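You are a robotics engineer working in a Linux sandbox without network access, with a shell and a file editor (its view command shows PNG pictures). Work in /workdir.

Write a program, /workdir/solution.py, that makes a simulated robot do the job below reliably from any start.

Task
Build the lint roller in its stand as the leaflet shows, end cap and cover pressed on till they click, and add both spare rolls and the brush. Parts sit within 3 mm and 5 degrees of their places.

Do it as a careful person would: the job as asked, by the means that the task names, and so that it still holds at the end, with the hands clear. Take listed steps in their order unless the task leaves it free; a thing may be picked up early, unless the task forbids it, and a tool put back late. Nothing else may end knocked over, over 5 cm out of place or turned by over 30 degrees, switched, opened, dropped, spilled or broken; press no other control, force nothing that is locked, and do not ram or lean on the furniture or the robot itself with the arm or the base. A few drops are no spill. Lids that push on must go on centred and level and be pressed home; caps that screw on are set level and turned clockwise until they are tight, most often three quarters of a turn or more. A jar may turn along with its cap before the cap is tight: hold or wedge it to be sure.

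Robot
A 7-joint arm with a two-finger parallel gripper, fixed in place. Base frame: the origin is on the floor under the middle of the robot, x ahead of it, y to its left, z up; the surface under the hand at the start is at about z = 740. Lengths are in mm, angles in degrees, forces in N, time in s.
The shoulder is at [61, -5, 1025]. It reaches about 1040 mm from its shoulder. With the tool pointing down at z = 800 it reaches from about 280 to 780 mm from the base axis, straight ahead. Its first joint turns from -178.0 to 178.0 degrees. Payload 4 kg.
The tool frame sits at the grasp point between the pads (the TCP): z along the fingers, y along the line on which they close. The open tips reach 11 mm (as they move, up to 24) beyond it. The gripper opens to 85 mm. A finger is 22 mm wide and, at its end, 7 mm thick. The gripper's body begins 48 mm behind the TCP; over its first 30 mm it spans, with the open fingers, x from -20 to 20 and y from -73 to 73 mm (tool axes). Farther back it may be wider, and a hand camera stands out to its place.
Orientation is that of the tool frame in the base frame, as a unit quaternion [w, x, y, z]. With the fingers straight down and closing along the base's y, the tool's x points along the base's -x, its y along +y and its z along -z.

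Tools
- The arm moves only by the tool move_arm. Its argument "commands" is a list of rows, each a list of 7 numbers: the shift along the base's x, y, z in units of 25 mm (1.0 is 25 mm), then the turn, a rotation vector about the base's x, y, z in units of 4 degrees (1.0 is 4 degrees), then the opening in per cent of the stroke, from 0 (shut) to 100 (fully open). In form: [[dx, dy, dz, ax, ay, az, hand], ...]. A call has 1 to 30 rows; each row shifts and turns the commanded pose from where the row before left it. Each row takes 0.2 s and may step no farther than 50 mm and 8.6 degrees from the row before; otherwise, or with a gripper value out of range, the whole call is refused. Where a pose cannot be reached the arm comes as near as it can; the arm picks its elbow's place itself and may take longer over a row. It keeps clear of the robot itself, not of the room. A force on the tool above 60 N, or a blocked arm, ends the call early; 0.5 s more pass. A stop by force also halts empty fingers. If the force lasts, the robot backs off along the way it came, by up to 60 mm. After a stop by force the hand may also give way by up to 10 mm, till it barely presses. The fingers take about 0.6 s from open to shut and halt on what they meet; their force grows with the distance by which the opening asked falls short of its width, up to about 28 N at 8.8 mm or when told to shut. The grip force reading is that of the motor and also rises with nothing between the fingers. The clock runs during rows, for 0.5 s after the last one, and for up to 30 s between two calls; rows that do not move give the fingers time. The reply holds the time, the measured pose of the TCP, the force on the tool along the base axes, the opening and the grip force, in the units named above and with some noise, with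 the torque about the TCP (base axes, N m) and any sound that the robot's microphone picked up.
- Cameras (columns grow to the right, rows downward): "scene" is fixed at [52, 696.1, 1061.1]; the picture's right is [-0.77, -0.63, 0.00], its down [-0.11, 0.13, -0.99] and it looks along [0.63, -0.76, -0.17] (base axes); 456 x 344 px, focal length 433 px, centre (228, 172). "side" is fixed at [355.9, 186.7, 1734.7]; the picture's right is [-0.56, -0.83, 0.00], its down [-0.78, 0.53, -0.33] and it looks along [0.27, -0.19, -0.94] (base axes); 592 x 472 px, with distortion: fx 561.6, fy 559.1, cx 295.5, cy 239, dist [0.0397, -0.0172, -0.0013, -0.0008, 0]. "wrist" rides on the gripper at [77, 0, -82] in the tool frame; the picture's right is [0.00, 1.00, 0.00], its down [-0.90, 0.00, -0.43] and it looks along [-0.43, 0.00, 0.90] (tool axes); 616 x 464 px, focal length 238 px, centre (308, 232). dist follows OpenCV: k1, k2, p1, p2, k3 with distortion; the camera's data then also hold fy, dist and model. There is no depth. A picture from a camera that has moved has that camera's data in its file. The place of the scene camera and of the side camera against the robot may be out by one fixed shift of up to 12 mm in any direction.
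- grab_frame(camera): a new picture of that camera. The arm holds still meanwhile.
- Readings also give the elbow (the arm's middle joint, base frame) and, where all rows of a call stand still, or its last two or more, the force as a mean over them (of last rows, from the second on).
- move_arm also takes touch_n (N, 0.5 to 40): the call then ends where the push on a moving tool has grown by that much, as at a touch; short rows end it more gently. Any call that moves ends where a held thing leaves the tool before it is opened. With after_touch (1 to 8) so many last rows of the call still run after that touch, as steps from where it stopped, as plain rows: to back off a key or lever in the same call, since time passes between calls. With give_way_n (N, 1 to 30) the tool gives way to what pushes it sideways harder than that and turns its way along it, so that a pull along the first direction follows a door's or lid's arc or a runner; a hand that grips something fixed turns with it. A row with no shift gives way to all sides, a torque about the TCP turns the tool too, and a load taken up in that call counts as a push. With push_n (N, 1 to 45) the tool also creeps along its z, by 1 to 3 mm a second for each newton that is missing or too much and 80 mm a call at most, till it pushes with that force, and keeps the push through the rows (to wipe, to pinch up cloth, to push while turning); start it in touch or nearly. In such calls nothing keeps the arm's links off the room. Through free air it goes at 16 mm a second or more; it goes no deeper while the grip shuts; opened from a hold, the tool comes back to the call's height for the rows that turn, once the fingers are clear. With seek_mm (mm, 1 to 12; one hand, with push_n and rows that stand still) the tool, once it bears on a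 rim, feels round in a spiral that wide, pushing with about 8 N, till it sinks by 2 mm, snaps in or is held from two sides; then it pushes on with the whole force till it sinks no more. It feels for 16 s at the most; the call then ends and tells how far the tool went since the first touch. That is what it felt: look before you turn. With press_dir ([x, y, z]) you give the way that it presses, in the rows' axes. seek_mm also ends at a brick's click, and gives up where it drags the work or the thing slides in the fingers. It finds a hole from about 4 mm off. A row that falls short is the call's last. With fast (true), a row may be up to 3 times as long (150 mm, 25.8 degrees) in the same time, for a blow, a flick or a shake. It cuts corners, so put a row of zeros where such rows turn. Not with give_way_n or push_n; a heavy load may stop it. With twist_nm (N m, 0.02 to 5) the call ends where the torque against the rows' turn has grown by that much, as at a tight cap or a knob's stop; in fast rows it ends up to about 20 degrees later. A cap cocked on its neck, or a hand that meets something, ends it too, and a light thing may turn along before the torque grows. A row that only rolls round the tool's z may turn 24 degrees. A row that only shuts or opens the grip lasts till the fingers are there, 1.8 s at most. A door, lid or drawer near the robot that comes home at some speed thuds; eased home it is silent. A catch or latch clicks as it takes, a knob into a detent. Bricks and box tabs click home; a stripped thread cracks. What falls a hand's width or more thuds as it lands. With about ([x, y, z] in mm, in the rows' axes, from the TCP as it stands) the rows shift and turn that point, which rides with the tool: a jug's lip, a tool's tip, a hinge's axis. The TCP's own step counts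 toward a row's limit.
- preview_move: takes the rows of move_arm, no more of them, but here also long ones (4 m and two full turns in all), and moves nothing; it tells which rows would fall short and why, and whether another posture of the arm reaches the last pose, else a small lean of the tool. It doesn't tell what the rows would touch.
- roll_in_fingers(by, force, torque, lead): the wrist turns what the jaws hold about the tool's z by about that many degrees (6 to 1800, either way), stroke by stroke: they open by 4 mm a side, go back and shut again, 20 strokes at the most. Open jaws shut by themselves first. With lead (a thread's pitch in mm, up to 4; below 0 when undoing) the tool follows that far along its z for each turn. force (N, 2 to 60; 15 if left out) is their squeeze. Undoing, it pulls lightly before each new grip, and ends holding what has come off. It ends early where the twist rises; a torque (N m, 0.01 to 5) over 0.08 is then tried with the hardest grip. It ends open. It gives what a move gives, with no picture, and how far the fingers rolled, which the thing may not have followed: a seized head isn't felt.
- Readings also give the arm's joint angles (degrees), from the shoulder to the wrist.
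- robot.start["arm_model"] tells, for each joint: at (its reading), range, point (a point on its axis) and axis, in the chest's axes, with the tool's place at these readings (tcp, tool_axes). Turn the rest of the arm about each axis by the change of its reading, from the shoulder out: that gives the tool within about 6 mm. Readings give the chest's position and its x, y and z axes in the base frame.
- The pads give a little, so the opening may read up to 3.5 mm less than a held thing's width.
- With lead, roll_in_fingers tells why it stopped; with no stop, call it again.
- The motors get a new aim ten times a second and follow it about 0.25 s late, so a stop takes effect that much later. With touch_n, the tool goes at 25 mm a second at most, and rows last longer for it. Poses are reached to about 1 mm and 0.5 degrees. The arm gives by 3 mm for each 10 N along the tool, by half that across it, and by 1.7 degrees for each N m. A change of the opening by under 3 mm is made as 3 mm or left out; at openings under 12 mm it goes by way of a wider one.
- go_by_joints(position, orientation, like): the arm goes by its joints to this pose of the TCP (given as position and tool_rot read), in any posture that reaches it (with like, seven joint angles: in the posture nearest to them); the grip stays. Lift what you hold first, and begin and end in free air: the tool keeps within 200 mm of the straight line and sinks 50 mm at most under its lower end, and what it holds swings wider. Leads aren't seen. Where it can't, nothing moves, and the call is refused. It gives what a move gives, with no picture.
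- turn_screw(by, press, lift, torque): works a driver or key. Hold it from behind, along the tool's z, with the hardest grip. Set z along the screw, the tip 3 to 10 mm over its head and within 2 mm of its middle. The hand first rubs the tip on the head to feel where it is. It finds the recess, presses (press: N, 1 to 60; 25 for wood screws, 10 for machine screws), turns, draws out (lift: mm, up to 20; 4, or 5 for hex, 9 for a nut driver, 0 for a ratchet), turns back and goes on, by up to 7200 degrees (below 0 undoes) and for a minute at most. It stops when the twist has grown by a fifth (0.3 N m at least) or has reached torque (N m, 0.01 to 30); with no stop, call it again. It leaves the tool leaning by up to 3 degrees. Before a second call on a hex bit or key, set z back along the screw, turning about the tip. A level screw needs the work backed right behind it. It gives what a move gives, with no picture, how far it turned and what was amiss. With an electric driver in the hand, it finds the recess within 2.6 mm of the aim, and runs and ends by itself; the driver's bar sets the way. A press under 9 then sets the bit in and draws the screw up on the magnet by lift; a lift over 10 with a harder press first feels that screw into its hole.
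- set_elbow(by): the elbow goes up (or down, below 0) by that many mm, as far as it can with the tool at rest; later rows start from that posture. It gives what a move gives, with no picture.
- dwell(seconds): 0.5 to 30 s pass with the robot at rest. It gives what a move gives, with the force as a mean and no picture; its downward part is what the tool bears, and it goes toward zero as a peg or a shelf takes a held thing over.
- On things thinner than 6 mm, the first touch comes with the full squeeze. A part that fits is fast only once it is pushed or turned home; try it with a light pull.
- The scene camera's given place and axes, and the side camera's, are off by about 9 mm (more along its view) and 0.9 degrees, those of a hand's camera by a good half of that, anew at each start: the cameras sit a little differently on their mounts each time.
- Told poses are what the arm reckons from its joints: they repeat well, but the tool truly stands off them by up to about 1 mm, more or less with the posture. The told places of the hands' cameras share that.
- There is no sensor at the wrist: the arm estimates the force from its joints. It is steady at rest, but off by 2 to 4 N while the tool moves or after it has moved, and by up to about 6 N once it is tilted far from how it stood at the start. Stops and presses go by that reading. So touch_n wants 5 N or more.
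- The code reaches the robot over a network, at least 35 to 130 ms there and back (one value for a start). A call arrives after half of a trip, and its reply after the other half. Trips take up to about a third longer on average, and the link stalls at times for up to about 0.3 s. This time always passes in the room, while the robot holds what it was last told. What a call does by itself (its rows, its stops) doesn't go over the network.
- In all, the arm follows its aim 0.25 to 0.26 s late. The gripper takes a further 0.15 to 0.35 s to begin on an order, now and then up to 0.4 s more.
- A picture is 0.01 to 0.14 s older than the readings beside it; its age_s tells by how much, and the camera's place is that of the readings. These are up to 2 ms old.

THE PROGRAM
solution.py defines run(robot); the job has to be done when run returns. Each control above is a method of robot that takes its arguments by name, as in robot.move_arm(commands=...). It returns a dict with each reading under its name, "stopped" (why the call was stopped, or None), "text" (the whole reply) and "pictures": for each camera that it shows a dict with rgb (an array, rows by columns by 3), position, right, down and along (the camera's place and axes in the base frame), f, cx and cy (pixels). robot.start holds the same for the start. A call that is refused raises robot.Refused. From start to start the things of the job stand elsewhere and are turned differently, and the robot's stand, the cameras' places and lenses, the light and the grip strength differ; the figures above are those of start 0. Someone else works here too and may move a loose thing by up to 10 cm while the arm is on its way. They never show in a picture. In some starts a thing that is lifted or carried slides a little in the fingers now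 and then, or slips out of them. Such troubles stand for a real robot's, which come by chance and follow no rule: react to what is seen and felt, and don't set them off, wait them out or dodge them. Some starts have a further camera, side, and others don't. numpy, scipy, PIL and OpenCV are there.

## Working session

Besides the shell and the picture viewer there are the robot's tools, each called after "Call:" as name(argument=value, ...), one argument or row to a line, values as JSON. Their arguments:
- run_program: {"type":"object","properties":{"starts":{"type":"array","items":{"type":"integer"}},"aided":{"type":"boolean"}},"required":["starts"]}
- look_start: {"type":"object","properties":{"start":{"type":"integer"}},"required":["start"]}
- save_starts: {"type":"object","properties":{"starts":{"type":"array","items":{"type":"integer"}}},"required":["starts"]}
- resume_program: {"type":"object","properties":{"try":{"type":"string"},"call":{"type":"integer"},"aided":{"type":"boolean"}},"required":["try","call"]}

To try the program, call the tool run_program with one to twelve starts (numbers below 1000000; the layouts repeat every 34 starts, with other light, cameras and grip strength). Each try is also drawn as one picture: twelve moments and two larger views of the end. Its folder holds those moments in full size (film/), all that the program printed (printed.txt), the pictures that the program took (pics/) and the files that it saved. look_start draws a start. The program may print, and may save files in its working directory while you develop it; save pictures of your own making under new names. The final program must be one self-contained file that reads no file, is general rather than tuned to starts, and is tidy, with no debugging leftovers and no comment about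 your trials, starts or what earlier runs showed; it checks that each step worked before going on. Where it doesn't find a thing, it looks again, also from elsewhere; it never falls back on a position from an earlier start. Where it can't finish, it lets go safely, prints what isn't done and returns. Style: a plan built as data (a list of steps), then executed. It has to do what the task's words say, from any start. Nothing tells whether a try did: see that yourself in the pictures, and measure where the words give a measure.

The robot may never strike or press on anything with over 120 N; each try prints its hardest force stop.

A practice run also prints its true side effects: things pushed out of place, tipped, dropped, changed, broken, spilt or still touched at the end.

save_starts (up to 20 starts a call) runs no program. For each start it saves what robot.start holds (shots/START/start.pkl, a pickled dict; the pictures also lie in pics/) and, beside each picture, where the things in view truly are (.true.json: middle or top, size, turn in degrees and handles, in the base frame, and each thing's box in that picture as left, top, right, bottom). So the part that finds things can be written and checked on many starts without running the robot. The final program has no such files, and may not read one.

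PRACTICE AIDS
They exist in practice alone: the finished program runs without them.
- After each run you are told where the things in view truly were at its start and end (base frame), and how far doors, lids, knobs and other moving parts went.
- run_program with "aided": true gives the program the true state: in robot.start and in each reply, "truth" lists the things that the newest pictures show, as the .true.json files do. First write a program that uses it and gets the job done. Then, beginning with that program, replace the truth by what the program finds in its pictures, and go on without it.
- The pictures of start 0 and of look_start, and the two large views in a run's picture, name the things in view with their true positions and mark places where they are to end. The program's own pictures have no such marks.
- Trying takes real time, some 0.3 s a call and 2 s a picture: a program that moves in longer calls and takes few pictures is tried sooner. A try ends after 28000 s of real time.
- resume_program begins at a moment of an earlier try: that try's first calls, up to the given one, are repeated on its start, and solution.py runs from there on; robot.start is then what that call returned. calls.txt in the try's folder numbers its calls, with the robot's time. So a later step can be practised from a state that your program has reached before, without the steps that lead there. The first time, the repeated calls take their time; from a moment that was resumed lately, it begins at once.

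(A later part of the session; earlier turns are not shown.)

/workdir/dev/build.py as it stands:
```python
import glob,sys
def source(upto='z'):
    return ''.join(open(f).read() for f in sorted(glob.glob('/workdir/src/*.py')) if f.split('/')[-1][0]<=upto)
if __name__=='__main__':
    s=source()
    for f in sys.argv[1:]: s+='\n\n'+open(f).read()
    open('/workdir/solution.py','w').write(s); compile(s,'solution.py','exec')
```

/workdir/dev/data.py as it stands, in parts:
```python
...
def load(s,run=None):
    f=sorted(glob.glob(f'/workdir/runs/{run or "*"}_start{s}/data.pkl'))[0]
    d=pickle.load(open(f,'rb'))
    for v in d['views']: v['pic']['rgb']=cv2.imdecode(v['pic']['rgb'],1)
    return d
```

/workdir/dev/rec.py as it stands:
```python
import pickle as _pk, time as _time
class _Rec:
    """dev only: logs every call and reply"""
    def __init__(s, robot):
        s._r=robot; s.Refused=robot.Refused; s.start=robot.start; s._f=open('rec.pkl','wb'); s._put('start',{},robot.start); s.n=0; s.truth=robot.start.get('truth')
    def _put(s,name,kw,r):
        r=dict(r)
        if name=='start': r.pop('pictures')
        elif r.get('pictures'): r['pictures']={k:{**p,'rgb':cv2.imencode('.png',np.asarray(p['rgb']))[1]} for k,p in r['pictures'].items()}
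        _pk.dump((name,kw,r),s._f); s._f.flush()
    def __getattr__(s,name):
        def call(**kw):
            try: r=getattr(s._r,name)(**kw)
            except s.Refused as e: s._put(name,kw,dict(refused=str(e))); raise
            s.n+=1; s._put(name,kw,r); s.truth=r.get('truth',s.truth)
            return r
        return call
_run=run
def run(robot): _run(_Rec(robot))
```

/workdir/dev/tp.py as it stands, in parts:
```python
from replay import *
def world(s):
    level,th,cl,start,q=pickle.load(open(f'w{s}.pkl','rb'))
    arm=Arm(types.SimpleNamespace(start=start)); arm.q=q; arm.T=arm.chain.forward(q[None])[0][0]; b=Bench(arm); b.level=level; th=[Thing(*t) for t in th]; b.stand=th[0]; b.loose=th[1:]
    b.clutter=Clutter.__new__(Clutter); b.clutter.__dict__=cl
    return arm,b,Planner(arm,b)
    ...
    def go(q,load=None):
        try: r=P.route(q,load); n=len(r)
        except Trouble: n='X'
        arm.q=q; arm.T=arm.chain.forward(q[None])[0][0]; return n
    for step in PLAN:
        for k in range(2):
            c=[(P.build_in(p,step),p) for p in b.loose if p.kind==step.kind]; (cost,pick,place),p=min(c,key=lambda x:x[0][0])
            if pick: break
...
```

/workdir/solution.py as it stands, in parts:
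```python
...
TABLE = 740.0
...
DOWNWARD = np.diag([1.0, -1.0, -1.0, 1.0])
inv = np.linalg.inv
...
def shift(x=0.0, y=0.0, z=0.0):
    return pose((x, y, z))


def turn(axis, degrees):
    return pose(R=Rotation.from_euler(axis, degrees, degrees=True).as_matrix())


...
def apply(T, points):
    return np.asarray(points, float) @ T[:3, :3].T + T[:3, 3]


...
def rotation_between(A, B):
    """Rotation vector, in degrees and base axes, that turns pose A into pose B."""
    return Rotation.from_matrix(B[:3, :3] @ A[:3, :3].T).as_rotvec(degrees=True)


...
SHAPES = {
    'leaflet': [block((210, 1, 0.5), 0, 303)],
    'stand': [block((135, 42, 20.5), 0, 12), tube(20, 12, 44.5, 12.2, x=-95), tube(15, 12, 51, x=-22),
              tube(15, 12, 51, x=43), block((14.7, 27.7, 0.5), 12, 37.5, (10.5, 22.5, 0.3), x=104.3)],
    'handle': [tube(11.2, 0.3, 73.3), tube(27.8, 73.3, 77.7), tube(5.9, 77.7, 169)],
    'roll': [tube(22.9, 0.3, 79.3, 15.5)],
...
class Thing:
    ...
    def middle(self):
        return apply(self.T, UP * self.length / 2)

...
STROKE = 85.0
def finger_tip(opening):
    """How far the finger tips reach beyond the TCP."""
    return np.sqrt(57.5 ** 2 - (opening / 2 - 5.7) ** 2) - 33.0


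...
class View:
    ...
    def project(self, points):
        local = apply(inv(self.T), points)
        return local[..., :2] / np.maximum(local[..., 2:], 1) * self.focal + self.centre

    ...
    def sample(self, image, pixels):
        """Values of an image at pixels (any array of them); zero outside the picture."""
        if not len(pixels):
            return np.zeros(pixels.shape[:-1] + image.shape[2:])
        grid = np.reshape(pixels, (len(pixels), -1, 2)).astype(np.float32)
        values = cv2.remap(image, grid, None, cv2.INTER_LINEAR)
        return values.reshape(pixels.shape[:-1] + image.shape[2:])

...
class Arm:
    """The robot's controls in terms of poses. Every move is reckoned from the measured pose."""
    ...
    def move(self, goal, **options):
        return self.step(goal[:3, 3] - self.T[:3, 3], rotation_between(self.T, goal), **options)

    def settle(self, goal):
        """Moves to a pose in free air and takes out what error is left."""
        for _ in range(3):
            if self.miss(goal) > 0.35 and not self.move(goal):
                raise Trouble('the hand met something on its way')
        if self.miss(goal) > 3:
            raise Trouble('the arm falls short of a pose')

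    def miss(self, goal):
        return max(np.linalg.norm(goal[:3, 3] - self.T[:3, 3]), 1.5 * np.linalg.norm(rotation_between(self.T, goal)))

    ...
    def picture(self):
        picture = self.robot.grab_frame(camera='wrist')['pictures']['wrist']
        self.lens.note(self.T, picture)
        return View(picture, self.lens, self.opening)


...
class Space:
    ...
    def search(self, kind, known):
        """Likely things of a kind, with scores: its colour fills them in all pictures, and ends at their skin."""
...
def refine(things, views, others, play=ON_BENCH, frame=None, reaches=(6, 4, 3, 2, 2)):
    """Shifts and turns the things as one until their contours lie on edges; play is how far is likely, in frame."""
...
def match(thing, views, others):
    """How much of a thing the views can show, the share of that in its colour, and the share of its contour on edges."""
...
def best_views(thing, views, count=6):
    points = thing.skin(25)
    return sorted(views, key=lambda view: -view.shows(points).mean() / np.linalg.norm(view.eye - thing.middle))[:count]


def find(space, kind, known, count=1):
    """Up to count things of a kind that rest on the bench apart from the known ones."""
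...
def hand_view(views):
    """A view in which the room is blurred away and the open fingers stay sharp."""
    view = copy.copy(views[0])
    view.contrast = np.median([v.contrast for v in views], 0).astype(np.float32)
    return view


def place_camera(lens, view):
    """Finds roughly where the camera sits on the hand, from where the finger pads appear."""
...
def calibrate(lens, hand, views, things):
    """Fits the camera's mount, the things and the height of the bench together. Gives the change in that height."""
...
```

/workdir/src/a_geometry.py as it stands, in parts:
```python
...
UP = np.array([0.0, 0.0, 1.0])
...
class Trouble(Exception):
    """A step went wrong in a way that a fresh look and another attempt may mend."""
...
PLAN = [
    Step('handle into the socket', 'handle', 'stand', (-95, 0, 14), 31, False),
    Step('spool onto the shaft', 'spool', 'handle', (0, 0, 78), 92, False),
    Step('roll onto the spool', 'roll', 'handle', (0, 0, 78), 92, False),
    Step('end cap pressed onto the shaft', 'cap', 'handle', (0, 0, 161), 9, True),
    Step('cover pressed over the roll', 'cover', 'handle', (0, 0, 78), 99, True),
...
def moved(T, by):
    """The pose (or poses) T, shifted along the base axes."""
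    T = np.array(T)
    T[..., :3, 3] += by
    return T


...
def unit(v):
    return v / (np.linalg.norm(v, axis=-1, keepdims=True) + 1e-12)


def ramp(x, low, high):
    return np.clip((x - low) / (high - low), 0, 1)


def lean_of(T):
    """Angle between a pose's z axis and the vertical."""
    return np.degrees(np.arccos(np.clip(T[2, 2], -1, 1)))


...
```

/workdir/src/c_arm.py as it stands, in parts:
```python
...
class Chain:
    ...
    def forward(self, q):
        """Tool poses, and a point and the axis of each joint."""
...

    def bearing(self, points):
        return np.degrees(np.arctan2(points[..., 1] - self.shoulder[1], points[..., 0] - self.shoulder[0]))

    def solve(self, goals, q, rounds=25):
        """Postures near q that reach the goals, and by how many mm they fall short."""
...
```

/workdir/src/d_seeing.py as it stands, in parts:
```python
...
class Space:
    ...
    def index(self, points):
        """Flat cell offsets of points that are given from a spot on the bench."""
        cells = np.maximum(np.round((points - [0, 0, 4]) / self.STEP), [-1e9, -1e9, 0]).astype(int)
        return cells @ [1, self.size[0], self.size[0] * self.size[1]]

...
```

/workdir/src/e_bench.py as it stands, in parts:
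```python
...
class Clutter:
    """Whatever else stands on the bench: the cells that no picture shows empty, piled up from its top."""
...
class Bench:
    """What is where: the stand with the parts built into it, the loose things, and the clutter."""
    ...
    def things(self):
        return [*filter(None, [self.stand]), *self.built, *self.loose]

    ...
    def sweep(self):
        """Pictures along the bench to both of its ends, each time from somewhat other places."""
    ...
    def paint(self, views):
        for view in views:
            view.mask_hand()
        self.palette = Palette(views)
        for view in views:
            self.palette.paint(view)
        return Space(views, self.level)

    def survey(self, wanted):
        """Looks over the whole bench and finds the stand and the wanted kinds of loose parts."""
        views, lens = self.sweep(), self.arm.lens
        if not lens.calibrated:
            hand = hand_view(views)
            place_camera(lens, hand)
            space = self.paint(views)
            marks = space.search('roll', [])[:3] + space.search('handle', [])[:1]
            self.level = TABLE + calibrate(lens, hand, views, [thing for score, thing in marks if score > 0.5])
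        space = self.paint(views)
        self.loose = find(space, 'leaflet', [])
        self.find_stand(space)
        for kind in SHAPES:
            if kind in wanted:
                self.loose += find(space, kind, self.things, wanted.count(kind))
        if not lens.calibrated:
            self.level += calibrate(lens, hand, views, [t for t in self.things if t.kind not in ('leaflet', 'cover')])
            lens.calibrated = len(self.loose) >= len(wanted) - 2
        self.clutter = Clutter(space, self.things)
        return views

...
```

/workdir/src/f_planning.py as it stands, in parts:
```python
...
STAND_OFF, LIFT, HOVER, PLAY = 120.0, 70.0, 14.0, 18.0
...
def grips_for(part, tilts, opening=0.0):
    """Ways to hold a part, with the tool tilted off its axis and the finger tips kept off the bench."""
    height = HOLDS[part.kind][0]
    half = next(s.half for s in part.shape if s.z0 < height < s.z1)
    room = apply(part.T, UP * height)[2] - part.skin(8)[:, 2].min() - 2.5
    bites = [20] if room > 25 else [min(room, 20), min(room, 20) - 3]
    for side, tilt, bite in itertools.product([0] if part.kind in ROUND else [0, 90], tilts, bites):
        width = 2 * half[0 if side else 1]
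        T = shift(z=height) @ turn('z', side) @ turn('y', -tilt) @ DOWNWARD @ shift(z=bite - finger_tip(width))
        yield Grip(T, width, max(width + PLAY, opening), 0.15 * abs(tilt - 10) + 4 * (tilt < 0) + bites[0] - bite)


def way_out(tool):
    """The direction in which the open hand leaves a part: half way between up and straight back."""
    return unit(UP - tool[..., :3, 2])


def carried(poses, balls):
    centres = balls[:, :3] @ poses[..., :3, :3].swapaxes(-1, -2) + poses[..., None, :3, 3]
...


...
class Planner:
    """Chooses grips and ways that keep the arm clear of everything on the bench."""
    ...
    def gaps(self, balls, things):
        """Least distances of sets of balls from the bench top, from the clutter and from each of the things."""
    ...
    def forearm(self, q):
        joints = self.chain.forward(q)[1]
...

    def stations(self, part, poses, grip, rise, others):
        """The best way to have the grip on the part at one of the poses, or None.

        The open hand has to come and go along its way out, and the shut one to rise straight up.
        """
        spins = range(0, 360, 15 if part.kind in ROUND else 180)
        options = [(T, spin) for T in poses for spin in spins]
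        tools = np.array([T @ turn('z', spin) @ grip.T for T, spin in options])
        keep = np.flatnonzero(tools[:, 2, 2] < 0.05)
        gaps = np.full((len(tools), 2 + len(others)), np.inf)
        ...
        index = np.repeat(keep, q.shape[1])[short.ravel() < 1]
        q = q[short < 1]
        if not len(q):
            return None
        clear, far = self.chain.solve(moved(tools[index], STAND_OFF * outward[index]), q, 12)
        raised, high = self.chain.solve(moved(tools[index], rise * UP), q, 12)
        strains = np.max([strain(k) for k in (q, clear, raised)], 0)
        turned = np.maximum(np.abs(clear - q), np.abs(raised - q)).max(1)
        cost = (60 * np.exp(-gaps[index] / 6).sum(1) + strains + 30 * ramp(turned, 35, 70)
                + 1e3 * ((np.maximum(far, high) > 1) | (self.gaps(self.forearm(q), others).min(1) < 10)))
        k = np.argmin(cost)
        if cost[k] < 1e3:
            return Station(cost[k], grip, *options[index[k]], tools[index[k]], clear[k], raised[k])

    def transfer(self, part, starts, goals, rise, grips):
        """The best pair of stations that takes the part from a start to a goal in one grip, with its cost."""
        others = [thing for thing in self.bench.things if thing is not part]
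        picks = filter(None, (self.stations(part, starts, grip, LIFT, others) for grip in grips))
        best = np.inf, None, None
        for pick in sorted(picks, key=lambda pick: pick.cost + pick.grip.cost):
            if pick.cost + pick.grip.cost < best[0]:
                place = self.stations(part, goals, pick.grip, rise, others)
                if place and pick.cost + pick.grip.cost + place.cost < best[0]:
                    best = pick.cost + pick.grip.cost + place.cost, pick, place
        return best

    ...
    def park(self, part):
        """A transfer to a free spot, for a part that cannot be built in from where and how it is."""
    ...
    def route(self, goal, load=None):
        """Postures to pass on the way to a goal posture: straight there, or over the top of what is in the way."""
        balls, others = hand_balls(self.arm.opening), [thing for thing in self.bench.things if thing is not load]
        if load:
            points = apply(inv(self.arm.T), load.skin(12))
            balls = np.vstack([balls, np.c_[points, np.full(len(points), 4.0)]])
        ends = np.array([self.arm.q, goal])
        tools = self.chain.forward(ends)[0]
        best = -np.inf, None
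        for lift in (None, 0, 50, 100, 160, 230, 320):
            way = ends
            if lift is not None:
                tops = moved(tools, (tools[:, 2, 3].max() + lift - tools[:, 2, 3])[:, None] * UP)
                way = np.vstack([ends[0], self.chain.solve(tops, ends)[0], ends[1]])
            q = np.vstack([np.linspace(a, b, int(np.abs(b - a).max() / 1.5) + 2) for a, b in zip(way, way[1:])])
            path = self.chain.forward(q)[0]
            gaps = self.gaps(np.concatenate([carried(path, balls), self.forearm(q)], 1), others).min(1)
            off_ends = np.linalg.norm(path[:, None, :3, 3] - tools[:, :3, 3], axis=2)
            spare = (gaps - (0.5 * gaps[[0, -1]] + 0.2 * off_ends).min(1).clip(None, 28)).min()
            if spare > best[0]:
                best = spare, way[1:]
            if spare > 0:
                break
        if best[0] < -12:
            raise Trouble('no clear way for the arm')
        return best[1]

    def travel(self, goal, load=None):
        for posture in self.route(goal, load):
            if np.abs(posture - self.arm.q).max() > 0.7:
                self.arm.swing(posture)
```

```bash
cd /workdir; python3 - <<'E'
s=open('src/f_planning.py').read()
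s=s.replace("0.15 * abs(tilt - 10) + 4 * (tilt < 0) + bites[0] - bite)","0.2 * abs(abs(tilt) - ideal) + 4 * (tilt < 0) + bites[0] - bite)")
s=s.replace("    bites = [20] if","    ideal = 10 if lean_of(part.T) < 45 else 70\n    bites = [20] if")
s=s.replace("            if spare > best[0]:","            if DEBUG: k=np.argmin(gaps - (0.5 * gaps[[0, -1]] + 0.2 * off_ends).min(1).clip(None, 28)); print(lift,'%.0f'%spare,k,len(q),gaps[[0,-1]],np.argmin(self.gaps(carried(path[k:k+1], balls),others)),path[k,:3,3],ends.round() if lift is None else '')\n            if spare > best[0]:")
open('/tmp/f.py','w').write(s)
s=s.replace(s[s.index("            if DEBUG"):s.index("            if spare > best[0]:")],'')
open('src/f_planning.py','w').write(s)
E
cd dev; cat > t2.py <<'E'
import tp,lib,replay
src=open('tp.py').read().replace("from replay import *","from replay import *\nDEBUG=0\nexec(open('/tmp/f.py').read())").replace("except Trouble: n='X'","except Trouble:\n            n='X'; globals()['DEBUG']=1\n            try: P.route(q,load)\n            except Trouble: pass\n            globals()['DEBUG']=0")
exec(src)
E
export OMP_NUM_THREADS=1; python3 t2.py 13 18 >/tmp/a 2>&1 & python3 t2.py 19 21 >/tmp/b 2>&1; wait; cat /tmp/a /tmp/b
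```

```text
13 han 1/t10 1/t10 [13] spo 1/t10 14/t10 [13] rol 1/t10 21/t10 [13] cap 22/t10 43/t10 [33] None -29 73 81 [43.49 12.89] 6 [783.86   4.89 992.26] [[ 25.  67.   7.  31.   7.  75. 116.]
 [  4.  34.   2. 115. -16. -45.   7.]]
0 -35 118 134 [43.49 12.89] 5 [803.11   3.16 968.88] 
50 -21 48 134 [43.49 12.89] 1 [772.93 137.07 863.76] 
100 -21 19 134 [43.49 12.89] 1 [709.95 153.92 857.27] 
160 -28 18 134 [43.49 12.89] 1 [714.73 146.79 851.56] 
230 -30 14 134 [43.49 12.89] 1 [729.55 152.86 844.94] 
320 -30 12 143 [43.49 12.89] 1 [737.28 153.14 841.87] 
cov 17/t15 54/t75 [1X] rol 4/t30 19/t30 [33] rol 2/t10 24/t10 [11] bru 2/t20 11/t20 [33] 15s
18 han 0/t10 1/t10 [13] spo 1/t10 14/t10 [13] rol 1/t10 21/t10 [13] cap 19/t10 35/t10 [13] PARK cover 86.25548883328985 58/t39 cov 14/t15 58/t75 [13] None -62 67 129 [31.12 15.02] 7 [600.72 402.23 864.3 ] [[ 15.  59. -11.  43.  -6.  77. -94.]
 [ 57.  58.  11.  44.   5.  75.  98.]]
0 -62 69 133 [31.12 15.02] 7 [600.78 402.18 865.36] 
50 -58 85 144 [31.12 15.02] 7 [588.84 420.35 916.43] 
100 -54 105 157 [31.12 15.02] 7 [574.18 440.76 968.65] 
160 -33 109 189 [31.12 15.02] 7 [ 579.84  413.16 1008.96] 
230 -57 121 192 [31.12 15.02] 7 [575.87 410.99 979.52] 
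320 -59 156 196 [31.12 15.02] 7 [567.48 412.87 926.01] 
rol 4/t15 20/t15 [3X] None -41 28 38 [30.3  15.02] 8 [542.92 519.53 875.18] [[ 32.  62.   2.  35.  -1.  73.  -2.]
 [ 43.  60. -17.  41.   7.  74.  53.]]
0 -41 30 42 [30.3  15.02] 8 [542.87 519.58 876.71] 
50 -26 25 52 [30.3  15.02] 7 [598.69 477.19 926.17] 
100 -25 36 68 [30.3  15.02] 7 [595.51 480.82 976.99] 
160 -58 45 95 [30.3  15.02] 7 [554.04 425.94 925.86] 
230 -59 46 95 [30.3  15.02] 7 [546.76 431.23 912.6 ] 
320 -61 51 97 [30.3  15.02] 7 [519.72 451.82 884.32] 
rol 3/t10 13/t10 [3X] bru 4/t30 5/t30 [13] 15s
19 han 1/t20 1/t20 [13] spo 1/t10 14/t10 [13] rol 0/t10 20/t10 [13] cap 16/t0 32/t0 [33] None -48 39 110 [55.85 12.89] 1 [735.15 432.17 843.27] [[ 25.  64.   1.  38.  -1.  80.   0.]
 [ 38.  44.   2. 117. -78. -82.  18.]]
0 -41 88 156 [55.85 12.89] 1 [791.73 450.35 880.23] 
50 -35 70 160 [55.85 12.89] 1 [770.48 455.6  897.09] 
100 -33 42 164 [55.85 12.89] 1 [710.61 363.99 902.6 ] 
160 -32 41 170 [55.85 12.89] 1 [709.25 357.55 893.99] 
230 -33 40 178 [55.85 12.89] 1 [709.24 353.63 892.5 ] 
320 -31 41 189 [55.85 12.89] 1 [717.74 364.95 905.55] 
cov 8/t2 56/t88 [1X] rol 3/t50 12/t50 [33] rol 1/t10 12/t10 [13] bru 1/t20 11/t20 [11] 15s
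21 han 1/t10 1/t10 [11] spo 5/t10 14/t10 [13] rol 1/t10 21/t10 [13] cap 15/t0 32/t0 [13] None -30 31 116 [31.42 12.89] 1 [768.96 400.14 833.19] [[ 28.  70.  18.  24. -16.  89.  47.]
 [ 38.  43.   2. 121. -79. -84.  15.]]
0 -24 143 151 [31.42 12.89] 6 [623.65  46.13 990.11] 
50 -17 21 155 [31.42 12.89] 1 [676.85 232.82 838.21] 
100 -20 11 160 [31.42 12.89] 1 [677.53 229.96 836.86] 
160 -25 17 167 [31.42 12.89] 1 [663.2  198.95 832.36] 
230 -29 20 179 [31.42 12.89] 1 [665.   198.35 825.58] 
320 -30 27 196 [31.42 12.89] 1 [659.94 192.68 816.24] 
cov 31/t2 56/t88 [1X] rol 2/t15 16/t15 [33] rol 3/t20 13/t20 [13] bru 3/t10 4/t10 [13] 14s
```

```bash
cd /workdir; python3 - <<'E'
s=open('src/f_planning.py').read()
old=s[s.index("        ends = np.array([self.arm.q, goal])"):s.index("    def travel(")]
s=s.replace(old,'''        ends = np.array([self.arm.q, goal])
        tools = self.chain.forward(ends)[0]

        def clearance(q):
            path = self.chain.forward(q)[0]
            return self.gaps(np.concatenate([carried(path, balls), self.forearm(q)], 1), others).min(1), path[:, :3, 3]

        def spare(a, b):
            gaps, path = clearance(np.linspace(a, b, int(np.abs(b - a).max() / 1.5) + 2))
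            off_ends = np.linalg.norm(path[:, None] - tools[:, :3, 3], axis=2)
            return (gaps - (0.5 * end_gaps + 0.2 * off_ends).min(1).clip(None, 28)).min()

        end_gaps, ladders = clearance(ends)[0], []
        for q in ends:
            rungs = [(0, np.inf, q)]
            for lift, pull in itertools.product((50, 110, 180, 260), (0, 0.6)):
                top = self.chain.lifted(q, lift, pull * lift)
                rungs.append((lift * (1 + pull), spare(q, top), top))
            ladders.append(rungs)
        best = -12, None
        for (_, up, a), (_, down, b) in sorted(itertools.product(*ladders), key=lambda pair: pair[0][0] + pair[1][0]):
            least = min(up, down, spare(a, b)) if min(up, down) > best[0] else -np.inf
            if least > best[0]:
                best = least, [a, b, goal]
            if least > 0:
                break
        if best[1] is None:
            raise Trouble('no clear way for the arm')
        return best[1]

''')
s=s.replace("def stations(self, part, poses, grip, rise, others):","def stations(self, part, poses, grip, rise, others, before):")
s=s.replace('''"""The best way to have the grip on the part at one of the poses, or None.''','''"""The best way to have the grip on the part at one of the poses, coming from a posture before; or None.''')
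s=s.replace("""+ strains + 30 * ramp(turned, 35, 70)
""","""+ strains + 30 * ramp(turned, 35, 70)
                + 0.04 * np.abs(q - before).max(1)
""")
s=s.replace("grip, LIFT, others) for grip","grip, LIFT, others, self.arm.q) for grip").replace("pick.grip, rise, others)","pick.grip, rise, others, pick.raised)")
open('src/f_planning.py','w').write(s)
s=open('src/c_arm.py').read()
s=s.replace('''    def bearing(self''','''    def lifted(self, q, lift, pull):
        """A posture near q with the tool higher up, and drawn in by pull or as far as the arm's length demands."""
        T, joints, _ = self.forward(q[None])
        wrist = joints[0, 5] + lift * UP - self.shoulder
        length = np.linalg.norm(joints[0, [3, 5]] - joints[0, [1, 3]], axis=1).sum() - 20
        inward = max(pull, np.hypot(*wrist[:2]) - np.sqrt(max(length ** 2 - wrist[2] ** 2, 0)))
        return self.solve(moved(T, lift * UP - inward * unit(wrist * [1, 1, 0])), q)[0][0]

    def bearing(self''')
open('src/c_arm.py','w').write(s)
E
cd dev; sed -i 's/n=len(r)/n=len({tuple(x) for x in r}-{tuple(arm.q)})/' tp.py; python3 -c "
from tp import *
a,b,P=world(12); j=a.chain.forward(a.q[None])[1][0]; print(j, np.linalg.norm(j[[3,5]]-j[[1,3]],axis=1))"
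export OMP_NUM_THREADS=1; python3 tp.py {12..17} >/tmp/a 2>&1 & python3 tp.py {18..23} >/tmp/b 2>&1; wait; echo; cat /tmp/a /tmp/b
```

```text
[[  60.1     0.22  896.4 ]
 [  57.43   -4.4  1024.8 ]
 [ 146.71  -63.95 1205.86]
 [ 242.43 -112.56 1386.89]
 [ 422.91 -214.37 1363.24]
 [ 513.   -268.71 1351.3 ]
 [ 562.43 -297.22 1193.92]] [420.76 314.42]

12 han 2/t10 3/t10 [12] spo 2/t10 16/t10 [12] rol 2/t10 22/t10 [12] cap 16/t0 33/t0 [12] cov 13/t15 62/t75 [12] rol 6/t40 16/t40 [12] rol 5/t10 15/t10 [12] bru 22/t30 12/t30 [22] 17s
13 han 2/t10 2/t10 [12] spo 3/t10 15/t10 [12] rol 2/t10 22/t10 [12] cap 24/t10 45/t10 [23] cov 21/t15 59/t75 [12] rol 8/t40 22/t40 [22] rol 5/t10 26/t10 [12] bru 5/t20 13/t20 [33] 17s
14 han 2/t30 2/t30 [13] spo 1/t20 15/t20 [12] rol 4/t20 22/t20 [12] cap 28/t20 43/t20 [13] cov 14/t15 59/t75 [13] rol 8/t40 14/t40 [12] rol 3/t10 12/t10 [11] bru 6/t20 6/t20 [11] 17s
15 han 2/t10 3/t10 [13] spo 5/t10 16/t10 [12] rol 2/t10 22/t10 [12] cap 22/t0 34/t0 [23] PARK cover 94.59326889195249 78/t15 cov 12/t15 62/t75 [12] rol 7/t50 17/t50 [13] rol 7/t10 16/t10 [23] bru 9/t0 7/t0 [13] 18s
16 han 2/t20 3/t20 [12] spo 2/t10 15/t10 [12] rol 2/t10 22/t10 [12] cap 15/t0 33/t0 [12] cov 25/t28 60/t62 [13] rol 5/t62 13/t62 [12] rol 10/t20 14/t20 [22] bru 4/t10 7/t10 [12] 17s
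17 han 3/t10 2/t10 [12] spo 3/t10 15/t10 [13] rol 2/t10 21/t10 [12] cap 20/t10 36/t10 [12] cov 17/t28 60/t62 [13] rol 9/t30 13/t30 [12] rol 5/t10 15/t10 [12] bru 5/t10 5/t10 [11] 18s
18 han 2/t10 2/t10 [12] spo 3/t10 16/t10 [12] rol 2/t10 21/t10 [12] cap 21/t10 37/t10 [13] PARK cover 91.54373101226506 60/t39 cov 14/t2 61/t88 [13] rol 9/t15 24/t15 [33] rol 6/t10 14/t10 [33] bru 7/t30 6/t30 [12] 18s
19 han 2/t20 3/t20 [12] spo 2/t10 15/t10 [12] rol 2/t10 22/t10 [12] cap 17/t0 32/t0 [23] cov 10/t2 63/t88 [13] rol 6/t50 16/t50 [23] rol 5/t10 15/t10 [12] bru 5/t20 13/t20 [11] 18s
20 han 2/t10 2/t10 [12] spo 6/t10 16/t10 [12] rol 2/t10 22/t10 [12] cap 17/t0 33/t0 [13] cov 16/t15 61/t75 [13] rol 7/t30 14/t30 [32] rol 17/t30 15/t30 [12] bru 7/t10 6/t10 [12] 17s
21 han 3/t10 1/t10 [11] spo 6/t10 15/t10 [12] rol 2/t10 22/t10 [12] cap 17/t0 33/t0 [12] cov 33/t2 63/t88 [13] rol 9/t40 16/t40 [33] rol 6/t0 13/t0 [12] bru 7/t10 8/t10 [11] 17s
22 han 2/t30 4/t30 [13] spo 3/t10 15/t10 [12] rol 2/t10 22/t10 [12] cap 23/t10 36/t10 [23] cov 12/t15 60/t75 [12] rol 3/t30 14/t30 [12] rol 3/t10 16/t10 [12] bru 8/t20 14/t20 [33] 16s
23 han 2/t10 2/t10 [13] spo 7/t10 15/t10 [12] rol 2/t10 22/t10 [12] cap 20/t10 37/t10 [12] cov 15/t15 61/t75 [13] rol 4/t50 11/t50 [13] rol 4/t10 11/t10 [12] bru 2/t10 2/t10 [11] 17s
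```

```bash
cd /workdir; python3 - <<'E'
s=open('src/e_bench.py').read()
old=s[s.index("    def survey(self, wanted):"):]
s=s.replace(old,'''    def survey(self):
        """Looks over the whole bench: finds the stand, how far the plan has come, and the parts still to go."""
        views, lens = self.sweep(), self.arm.lens
        if not lens.calibrated:
            hand = hand_view(views)
            place_camera(lens, hand)
            space = self.paint(views)
            marks = space.search('roll', [])[:3] + space.search('handle', [])[:1]
            self.level = TABLE + calibrate(lens, hand, views, [thing for score, thing in marks if score > 0.6])
        space = self.paint(views)
        self.loose = find(space, 'leaflet', [])
        self.find_stand(space)
        if lens.calibrated and len(self.built) < len(PLAN):
            self.confirm(PLAN[len(self.built)], best_views(self.stand, views))
        wanted = [step.kind for step in PLAN[len(self.built):]]
        for kind in SHAPES:
            if kind in wanted:
                self.loose += find(space, kind, self.things, wanted.count(kind))
        if not lens.calibrated:
            self.level += calibrate(lens, hand, views, [t for t in self.things if t.kind not in ('leaflet', 'cover')])
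            lens.calibrated = len(self.loose) >= len(wanted) - 2
        self.clutter = Clutter(space, self.things)
        return views

    def find_stand(self, space):
        if self.stand and self.measure_build(best_views(self.stand, space.views)):
            return
        found = find(space, 'stand', self.loose)
        if not found:
            raise Trouble('the stand is not to be seen')
        self.stand = self.stand or found[0]
        self.move_stand(found[0].T)
        self.measure_build(best_views(self.stand, space.views))

    def move_stand(self, T):
        change = T @ inv(self.stand.T)
        for thing in (self.stand, *self.built):
            thing.T = change @ thing.T

    def measure_build(self, views):
        """Measures where the stand is and how the roller leans in it. Tells whether the stand was there."""
        stand, others = copy.copy(self.stand), self.things[1:]
        refine([stand], views, others, (10, 10, 0.1, 0.01, 0.01, 5))
        if match(stand, views, others).edges < 0.5:
            return False
        self.move_stand(stand.T)
        roller = [part for part, step in zip(self.built, PLAN) if 'handle' in (step.kind, step.on)]
        if roller:
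            refine(roller, views, self.things, (0.15, 0.15, 0.01, 0.3, 0.3, 0.01), roller[0].T @ shift(z=15))
        return True

    def confirm(self, step, views):
        """Counts the step's part as built in if the pictures show it in its seat."""
        part = Thing(step.kind, self.seat(step))
        refine([part], views, self.things, (0.5, 0.5, 0.3, 0.5, 0.5, 0.3), part.T, (8, 6, 4, 3, 2))
        seated = (match(part, views, self.things).edges > (0.3 if step.kind == 'cover' else 0.5)
                  and np.linalg.norm(part.middle - apply(self.seat(step), UP * part.length / 2)) < 5)
        if seated:
            self.built.append(part if step.kind == 'handle' else Thing(step.kind, self.seat(step)))
        return seated

    def look(self):
        view = self.arm.picture()
        self.palette.paint(view)
        return view

    def measure(self, part, view):
        """Measures a loose part anew from close by."""
        again = copy.copy(part)
        others = [thing for thing in self.things if thing is not part]
        refine([again], [view], others, (2, 2, 0.01, 0.01, 0.01, 2), reaches=(8, 6, 4, 3, 2, 2))
        seen, colour, edges = match(again, [view], others)
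        if seen > 0.1 and colour + edges < (0.5 if part.kind == 'cover' else 0.9):
            raise Trouble(f'the {part.kind} is not where it was')
        part.T = again.T

    def check(self, view, load=None):
        """Makes sure that what the view shows of the bench is as it was."""
        for thing in self.loose:
            if thing is not load and thing.kind != 'leaflet':
                seen, colour, edges = match(thing, [view], self.things)
                if seen > 0.6 and colour < 0.3 and edges < 0.35:
                    raise Trouble(f'the {thing.kind} has been moved')
        feet = np.c_[self.clutter.standing, np.full(len(self.clutter.standing), self.level + 4)]
        pixels = view.project(feet[np.linalg.norm(feet - self.arm.T[:3, 3], axis=1) < 300])
        if view.sample(view.colours['bench'] * view.room, pixels).sum() > 60:
            raise Trouble('something on the bench has been moved')
''')
open('src/e_bench.py','w').write(s)
E
cat > src/g_job.py <<'E'


# ---------------------------------------------------------------- the job

class Builder:
    """Carries out the steps of the plan, and checks each of them."""

    ATTEMPTS = 7

    def __init__(self, robot):
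        self.arm = Arm(robot)
        self.bench = Bench(self.arm)
        self.planner = Planner(self.arm, self.bench)
        self.load = self.in_hand = self.origin = None
        self.informed, self.wary = False, True

    def achieve(self, number, step):
        """Does one step, looking again and starting over where it goes wrong. Tells whether it is done."""
        clicks = self.arm.clicks
        for attempt in range(self.ATTEMPTS):
            self.wary = attempt < 2
            try:
                if not self.informed:
                    self.bench.survey()
                    self.informed = True
                if len(self.bench.built) == number:
                    self.build_in(step)
                if step.click and self.arm.clicks == clicks:
                    self.press_home(self.bench.built[number])
                return True
            except Trouble as trouble:
                print(f'{step.text}: {trouble}')
                self.informed = False
                self.let_go()
        return False

    def build_in(self, step):
        for _ in range(3):
            parts = [part for part in self.bench.loose if part.kind == step.kind]
            if not parts:
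                raise Trouble(f'no {step.kind} is to be seen')
            plans = [(*self.planner.build_in(part, step), part) for part in parts]
            _, pick, place, part = min(plans, key=lambda plan: plan[0])
            if pick:
                self.pick(part, pick)
                self.insert(step, place)
                return
            _, pick, place = self.planner.park(part)
            if not pick:
                break
            self.pick(part, pick)
            self.set_down(place)
        raise Trouble(f'the {step.kind} cannot be taken where it is')

    # ------------------------------------------------------------ taking and leaving

    def pick(self, part, station):
        arm, bench, grip = self.arm, self.bench, station.grip
        on_part = inv(part.T) @ station.tool
        self.planner.travel(station.clear)
        arm.grip(grip.opening)
        view = bench.look()
        bench.measure(part, view)
        if self.wary:
            bench.check(view)
        tool = part.T @ on_part
        arm.move(moved(tool, 15 * way_out(tool)))
        if not arm.move(tool, pace=4, touch_n=8) and arm.miss(tool) > 4:
            raise Trouble('the hand met something on its way')
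        arm.settle(tool)
        bench.measure(part, bench.look())
        off = (inv(arm.T) @ part.T @ on_part)[:3, 3]
        if np.linalg.norm(off) > 6:
            raise Trouble(f'the {part.kind} has shifted')
        arm.grip(HOLDS[part.kind][1])
        if not -7 < arm.opening - grip.width < 3:
            raise Trouble(f'the fingers did not close on the {part.kind}')
        self.load, self.in_hand, self.origin = part, shift(off[0], 0, off[2]) @ inv(grip.T), station._replace(tool=arm.T)
        arm.step(LIFT * UP)

    def carry(self, posture):
        self.load.T = self.arm.T @ self.in_hand
        self.planner.travel(posture, self.load)

    def measure_load(self, view):
        """Measures how the part sits in the fingers, in case it has slid or swung between the pads."""
        part = self.load
        others = [thing for thing in self.bench.things if thing is not part]
        part.T = view.tool @ self.in_hand
        fits = [(match(part, [view], others).edges + 0.08, part.T)]
        for tries in ([(0, 0, 0)], itertools.product((-5, 0, 5), (-4, 2, 8), (-16, -8, 0, 8, 16))):
            for x, z, pivot in tries:
                guess = Thing(part.kind, view.tool @ shift(x, 0, z) @ turn('y', pivot) @ self.in_hand)
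                refine([guess], [view], others, (0.5, 0.05, 0.5, 0.01, 1, 0.01), view.tool, (8, 5, 3, 2))
                fits.append((match(guess, [view], others).edges - 0.003 * np.linalg.norm([x, z, pivot]), guess.T))
            if max(edges for edges, _ in fits) > 0.7:
                break
        part.T = max(fits, key=lambda fit: fit[0])[1]
        self.in_hand = inv(view.tool) @ part.T

    def release(self):
        arm, self.load = self.arm, None
        arm.grip(min(arm.opening + PLAY, STROKE))
        arm.step(STAND_OFF * way_out(arm.T))

    def set_down(self, station):
        part = self.load
        self.carry(station.raised)
        self.measure_load(self.bench.look())
        tool = station.tool @ inv(station.grip.T) @ inv(self.in_hand)
        self.arm.move(moved(tool, 15 * UP))
        self.arm.move(moved(tool, -1 * UP), pace=3, touch_n=6)
        part.T = station.tool @ inv(station.grip.T)
        self.release()

    def let_go(self):
        """Puts back what the hand holds, and draws it away from everything."""
        try:
            if self.load and self.arm.opening > HOLDS[self.load.kind][1] + 1:
                self.arm.step(20 * UP)
                self.set_down(self.origin)
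            else:
                self.release()
        except Trouble:
            self.arm.step((self.bench.level - self.arm.T[2, 3]) * UP, pace=5, touch_n=6)
            self.release()

    # ------------------------------------------------------------ building in

    def insert(self, step, station):
        arm, bench, part = self.arm, self.bench, self.load
        self.carry(station.raised)
        for _ in range(3):
            view = bench.look()
            self.measure_load(view)
            if not bench.measure_build([view]):
                raise Trouble('the stand is not where it was')
            if self.wary:
                bench.check(view, part)
            seat = bench.seat(step)
            tool, axis = seat @ turn('z', station.spin) @ inv(self.in_hand), seat[:3, 2]
            if self.slide_in(step, tool, axis):
                break
            arm.move(moved(tool, (step.entry + HOVER) * axis), pace=10)
        else:
            raise Trouble(f'the {part.kind} does not go in')
        self.release()
        bench.loose.remove(part)
        view = bench.look()
        if not (bench.measure_build([view]) and bench.confirm(step, [view])):
            raise Trouble(f'the {part.kind} is not in its seat')
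        bench.measure_build([view])

    def slide_in(self, step, tool, axis):
        """Lowers the part along the axis to where the tool pose seats it, feeling for the way where it sticks."""
        arm = self.arm

        def left():
            return (arm.T[:3, 3] - tool[:3, 3]) @ axis

        slack = 5 if step.kind == 'cap' else 7
        arm.settle(moved(tool, (step.entry + 8) * axis))
        for feel in (True, True, False):
            arm.step(-(left() + 2) * axis, pace=4, touch_n=6)
            if left() > slack and feel:
                arm.feel(-axis)
            if left() < slack:
                return True
        return False

    def press_home(self, part):
        """Presses on the top of a part with the shut finger tips until it clicks."""
        arm, top = self.arm, apply(part.T, UP * part.length)
        edges = [(tilt, shift(z=part.length + 12) @ turn('y', -tilt) @ DOWNWARD @ shift(min(tilt, 8), 0, -finger_tip(0)))
                 for tilt in (0, 12, 24, 36)]
        others = [thing for thing in self.bench.things if thing is not part]
        stations = [self.planner.stations(part, [part.T], Grip(T, 0, 0, tilt / 2), 20, others, arm.q) for tilt, T in edges]
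        if not any(stations):
            raise Trouble(f'the top of the {part.kind} is out of reach')
        station = min(filter(None, stations), key=lambda station: station.cost + station.grip.cost)
        arm.grip(0)
        self.planner.travel(station.raised)
        arm.settle(station.tool)
        clicks, rest = arm.clicks, arm.force
        arm.step(-20 * UP, pace=2, touch_n=6)
        pushed = np.zeros(3)
        while arm.clicks == clicks and (arm.force - rest)[2] < 50 and pushed[2] > -55 and 'blocked' not in arm.stopped:
            by = np.r_[(station.tool - arm.T)[:2, 3], -2.5]
            arm.step(by)
            pushed += by
        arm.step(-pushed, pace=5)
        arm.step(STAND_OFF * way_out(arm.T))
        if arm.clicks == clicks:
            raise Trouble(f'the {part.kind} did not click')


def run(robot):
    builder = Builder(robot)
    for number, step in enumerate(PLAN):
        if not builder.achieve(number, step):
            print('Not done:', '; '.join(step.text for step in PLAN[number:]))
            return
    print('The lint roller is built.')
E
cat > dev/log.py <<'E'
import time as _t
np.set_printoptions(precision=2,suppress=True,linewidth=200)
_L=open('log.txt','w'); _B=[None]
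def _log(*a):
    b=_B[0]; print('%3d'%(b.arm.robot.n if b else 0),*a,file=_L,flush=True)
_NAMES={'roller stand':'stand','roller handle':'handle','spool':'spool','sticky roll':'roll','end cap':'cap','roller cover':'cover','clothes brush':'brush'}
def _tr(t):
    tr=[x for x in (_B[0].arm.robot.truth or []) if _NAMES.get(x['name'])==t.kind]
    if not tr: return ''
    x=min(tr,key=lambda x:np.linalg.norm(x['centre']-t.middle)); return 'est-true %s tilt %s/%.1f'%(t.middle-x['centre'],x.get('tilt'),lean_of(t.T))
def _wrap(cls,name,after,before=None):
    f=getattr(cls,name)
    def g(self,*a,**k):
        s=before(self,*a,**k) if before else None
        try: r=f(self,*a,**k)
        except Trouble as e: _log(name,'TROUBLE',e); raise
        after(self,r,s,*a,**k); return r
    setattr(cls,name,g)
def _m(t,v): return 'm %.2f %.2f %.2f'%tuple(match(t,v,_B[0].bench.things))
def _d(A,B): return '%s %s'%(B[:3,3]-A[:3,3],rotation_between(A,B))
_i=Builder.__init__
def _init(self,robot): _B[0]=self; _i(self,robot)
Builder.__init__=_init
_wrap(Bench,'survey',lambda s,r,_:_log('survey',len(r),'level %.1f'%s.level,len(s.built),[(t.kind,t.middle[:2].round().tolist(),round(lean_of(t.T))) for t in [s.stand]+s.loose]))
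_wrap(Bench,'measure',lambda s,r,T,p,v:_log('  measure',p.kind,_d(T,p.T),_m(p,[v]),_tr(p)),lambda s,p,v:p.T)
_wrap(Bench,'measure_build',lambda s,r,T,v:_log('  build',r,_d(T[0],s.stand.T),_m(s.stand,v),*(['tip',apply(s.built[0].T,UP*170)-apply(T[1],UP*170),'off',apply(inv(s.stand.T)@s.built[0].T,UP*170)-[-95,0,184],_m(s.built[0],v)] if s.built else [])),lambda s,v:(s.stand.T,s.built and s.built[0].T))
_wrap(Bench,'confirm',lambda s,r,_,st,v:_log('  confirm',st.kind,r,_m(s.built[-1] if r else Thing(st.kind,s.seat(st)),v),_tr(s.built[-1]) if r else ''))
_wrap(Bench,'check',lambda *a:None)
_wrap(Builder,'measure_load',lambda s,r,H,v:_log('  load',s.load.kind,_d(H[0],s.in_hand),H[1],'->',_m(s.load,[v]),_tr(s.load)),lambda s,v:(s.in_hand,_m(Thing(s.load.kind,v.tool@s.in_hand),[v])))
_wrap(Builder,'pick',lambda s,r,_,p,st:_log('picked',p.kind,'cost %.0f'%st.cost,'tilt %.0f'%(180-lean_of(st.tool)),'op',s.arm.opening,s.arm.q.round()))
_wrap(Builder,'slide_in',lambda s,r,_,st,tool,ax:_log('slid',st.kind,r,_d(tool,s.arm.T),'F',s.arm.force,s.arm.stopped[:50],'clicks',s.arm.clicks,s.arm.q.round()))
_wrap(Arm,'feel',lambda s,r,T,d:_log('  FEEL',_d(T,s.T),s.stopped),lambda s,d:s.T)
_wrap(Builder,'press_home',lambda s,r,_,p:_log('pressed',p.kind))
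_wrap(Builder,'set_down',lambda s,r,_,p:_log('set down'))
_wrap(Builder,'achieve',lambda s,r,t,n,st:_log('== step',n,r,'%.0fs'%(_t.time()-t)),lambda s,n,st:_t.time())
for _n in ('insert','build_in','let_go'): _wrap(Builder,_n,lambda *a:None)
E
python3 dev/build.py dev/log.py dev/rec.py; python3 -m pyflakes solution.py 2>&1 | head
```

```text
python3.13: No module named pyflakes
```

Call:
run_program(
  starts=[12,17],
  aided=true,
)

```text
start 12: the program ran to its end; ended at 730 s after 508 calls; force stops 0; side effects: none; picture: runs/015_start12/film.png
truly, at the start (base frame, mm): roller stand middle [630.0, -157.0, 767.0], turned -88.0 degrees; roller handle middle [746.0, 135.0, 825.0], turned 62.0 degrees; spool middle [739.0, -165.0, 781.0], turned 178.0 degrees; sticky roll middle [518.0, -318.0, 780.0], turned 122.0 degrees; sticky roll middle [561.0, -426.0, 780.0], turned -54.0 degrees; sticky roll middle [675.0, -356.0, 780.0], turned -160.0 degrees; clothes brush middle [538.0, -48.0, 795.0], turned 75.0 degrees; end cap middle [481.0, 89.0, 748.0], turned 1.0 degrees; roller cover middle [586.0, 164.0, 767.0], turned 72.0 degrees; handle block middle [690.0, 50.0, 755.0], turned -90.0 degrees; sock peg middle [527.0, 303.0, 779.0], turned -90.0 degrees; sock peg middle [583.0, 303.0, 779.0], turned -90.0 degrees; airer post middle [700.0, 295.0, 847.0], turned -90.0 degrees
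truly, at the end (base frame, mm): roller stand middle [630.0, -157.0, 767.0], turned -88.0 degrees; roller handle middle [627.0, -62.0, 839.0], turned 43.0 degrees; spool middle [627.0, -62.0, 873.0], turned -162.0 degrees; sticky roll middle [518.0, -318.0, 780.0], turned 122.0 degrees; sticky roll middle [627.0, -62.0, 872.0], turned -12.0 degrees; sticky roll middle [675.0, -356.0, 780.0], turned -160.0 degrees; clothes brush middle [538.0, -48.0, 795.0], turned 75.0 degrees; end cap middle [627.0, -62.0, 923.0], turned -27.0 degrees; roller cover middle [583.0, 164.0, 767.0], turned 162.0 degrees; handle block middle [690.0, 50.0, 755.0], turned -90.0 degrees; leaflet middle [885.0, -166.0, 873.0], turned -90.0 degrees
cover pressed over the roll: the stand is not where it was
cover pressed over the roll: the cover did not click
cover pressed over the roll: the cover did not click
cover pressed over the roll: the cover did not click
cover pressed over the roll: the cover did not click
cover pressed over the roll: the cover did not click
cover pressed over the roll: the cover did not click
Not done: cover pressed over the roll; spare roll onto the first peg; spare roll onto the second peg; brush head down into the slot

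start 17: the program ran to its end; ended at 470 s after 290 calls; force stops 0; side effects: none; picture: runs/015_start17/film.png
truly, at the start (base frame, mm): roller stand middle [625.0, -108.0, 767.0], turned -88.0 degrees; roller handle middle [626.0, 238.0, 825.0], turned -77.0 degrees; spool middle [541.0, -56.0, 781.0], turned 118.0 degrees; sticky roll middle [730.0, -321.0, 780.0], turned 33.0 degrees; sticky roll middle [600.0, -350.0, 780.0], turned -132.0 degrees; sticky roll middle [518.0, -204.0, 780.0], turned 28.0 degrees; clothes brush middle [498.0, -385.0, 795.0], turned -128.0 degrees; end cap middle [745.0, -143.0, 748.0], turned -54.0 degrees; roller cover middle [536.0, 105.0, 767.0], turned -117.0 degrees; sock peg middle [527.0, 353.0, 779.0], turned -90.0 degrees; sock peg middle [583.0, 353.0, 779.0], turned -90.0 degrees; sock peg middle [527.0, 405.0, 779.0], turned -90.0 degrees; sock peg middle [583.0, 405.0, 779.0], turned -90.0 degrees; peg block middle [555.0, 405.0, 758.0], turned -90.0 degrees; airer post middle [700.0, 345.0, 847.0], turned -90.0 degrees; sock peg middle [527.0, 457.0, 779.0], turned -90.0 degrees
truly, at the end (base frame, mm): roller stand middle [625.0, -109.0, 767.0], turned -88.0 degrees; roller handle middle [622.0, -14.0, 839.0], turned -101.0 degrees; spool middle [621.0, -14.0, 873.0], turned 138.0 degrees; sticky roll middle [624.0, -86.0, 794.0], turned 104.0 degrees; sticky roll middle [621.0, -14.0, 872.0], turned -102.0 degrees; sticky roll middle [626.0, -152.0, 794.0], turned 36.0 degrees; clothes brush middle [628.0, -213.0, 809.0], turned -89.0 degrees; end cap middle [622.0, -14.0, 923.0], turned -37.0 degrees; roller cover middle [622.0, -14.0, 885.0], turned 152.0 degrees; leaflet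 middle [893.0, -105.0, 873.0], turned -92.0 degrees; handle block middle [690.0, 100.0, 755.0], turned -90.0 degrees
roll onto the spool: the roll is not where it was
The lint roller is built.
```

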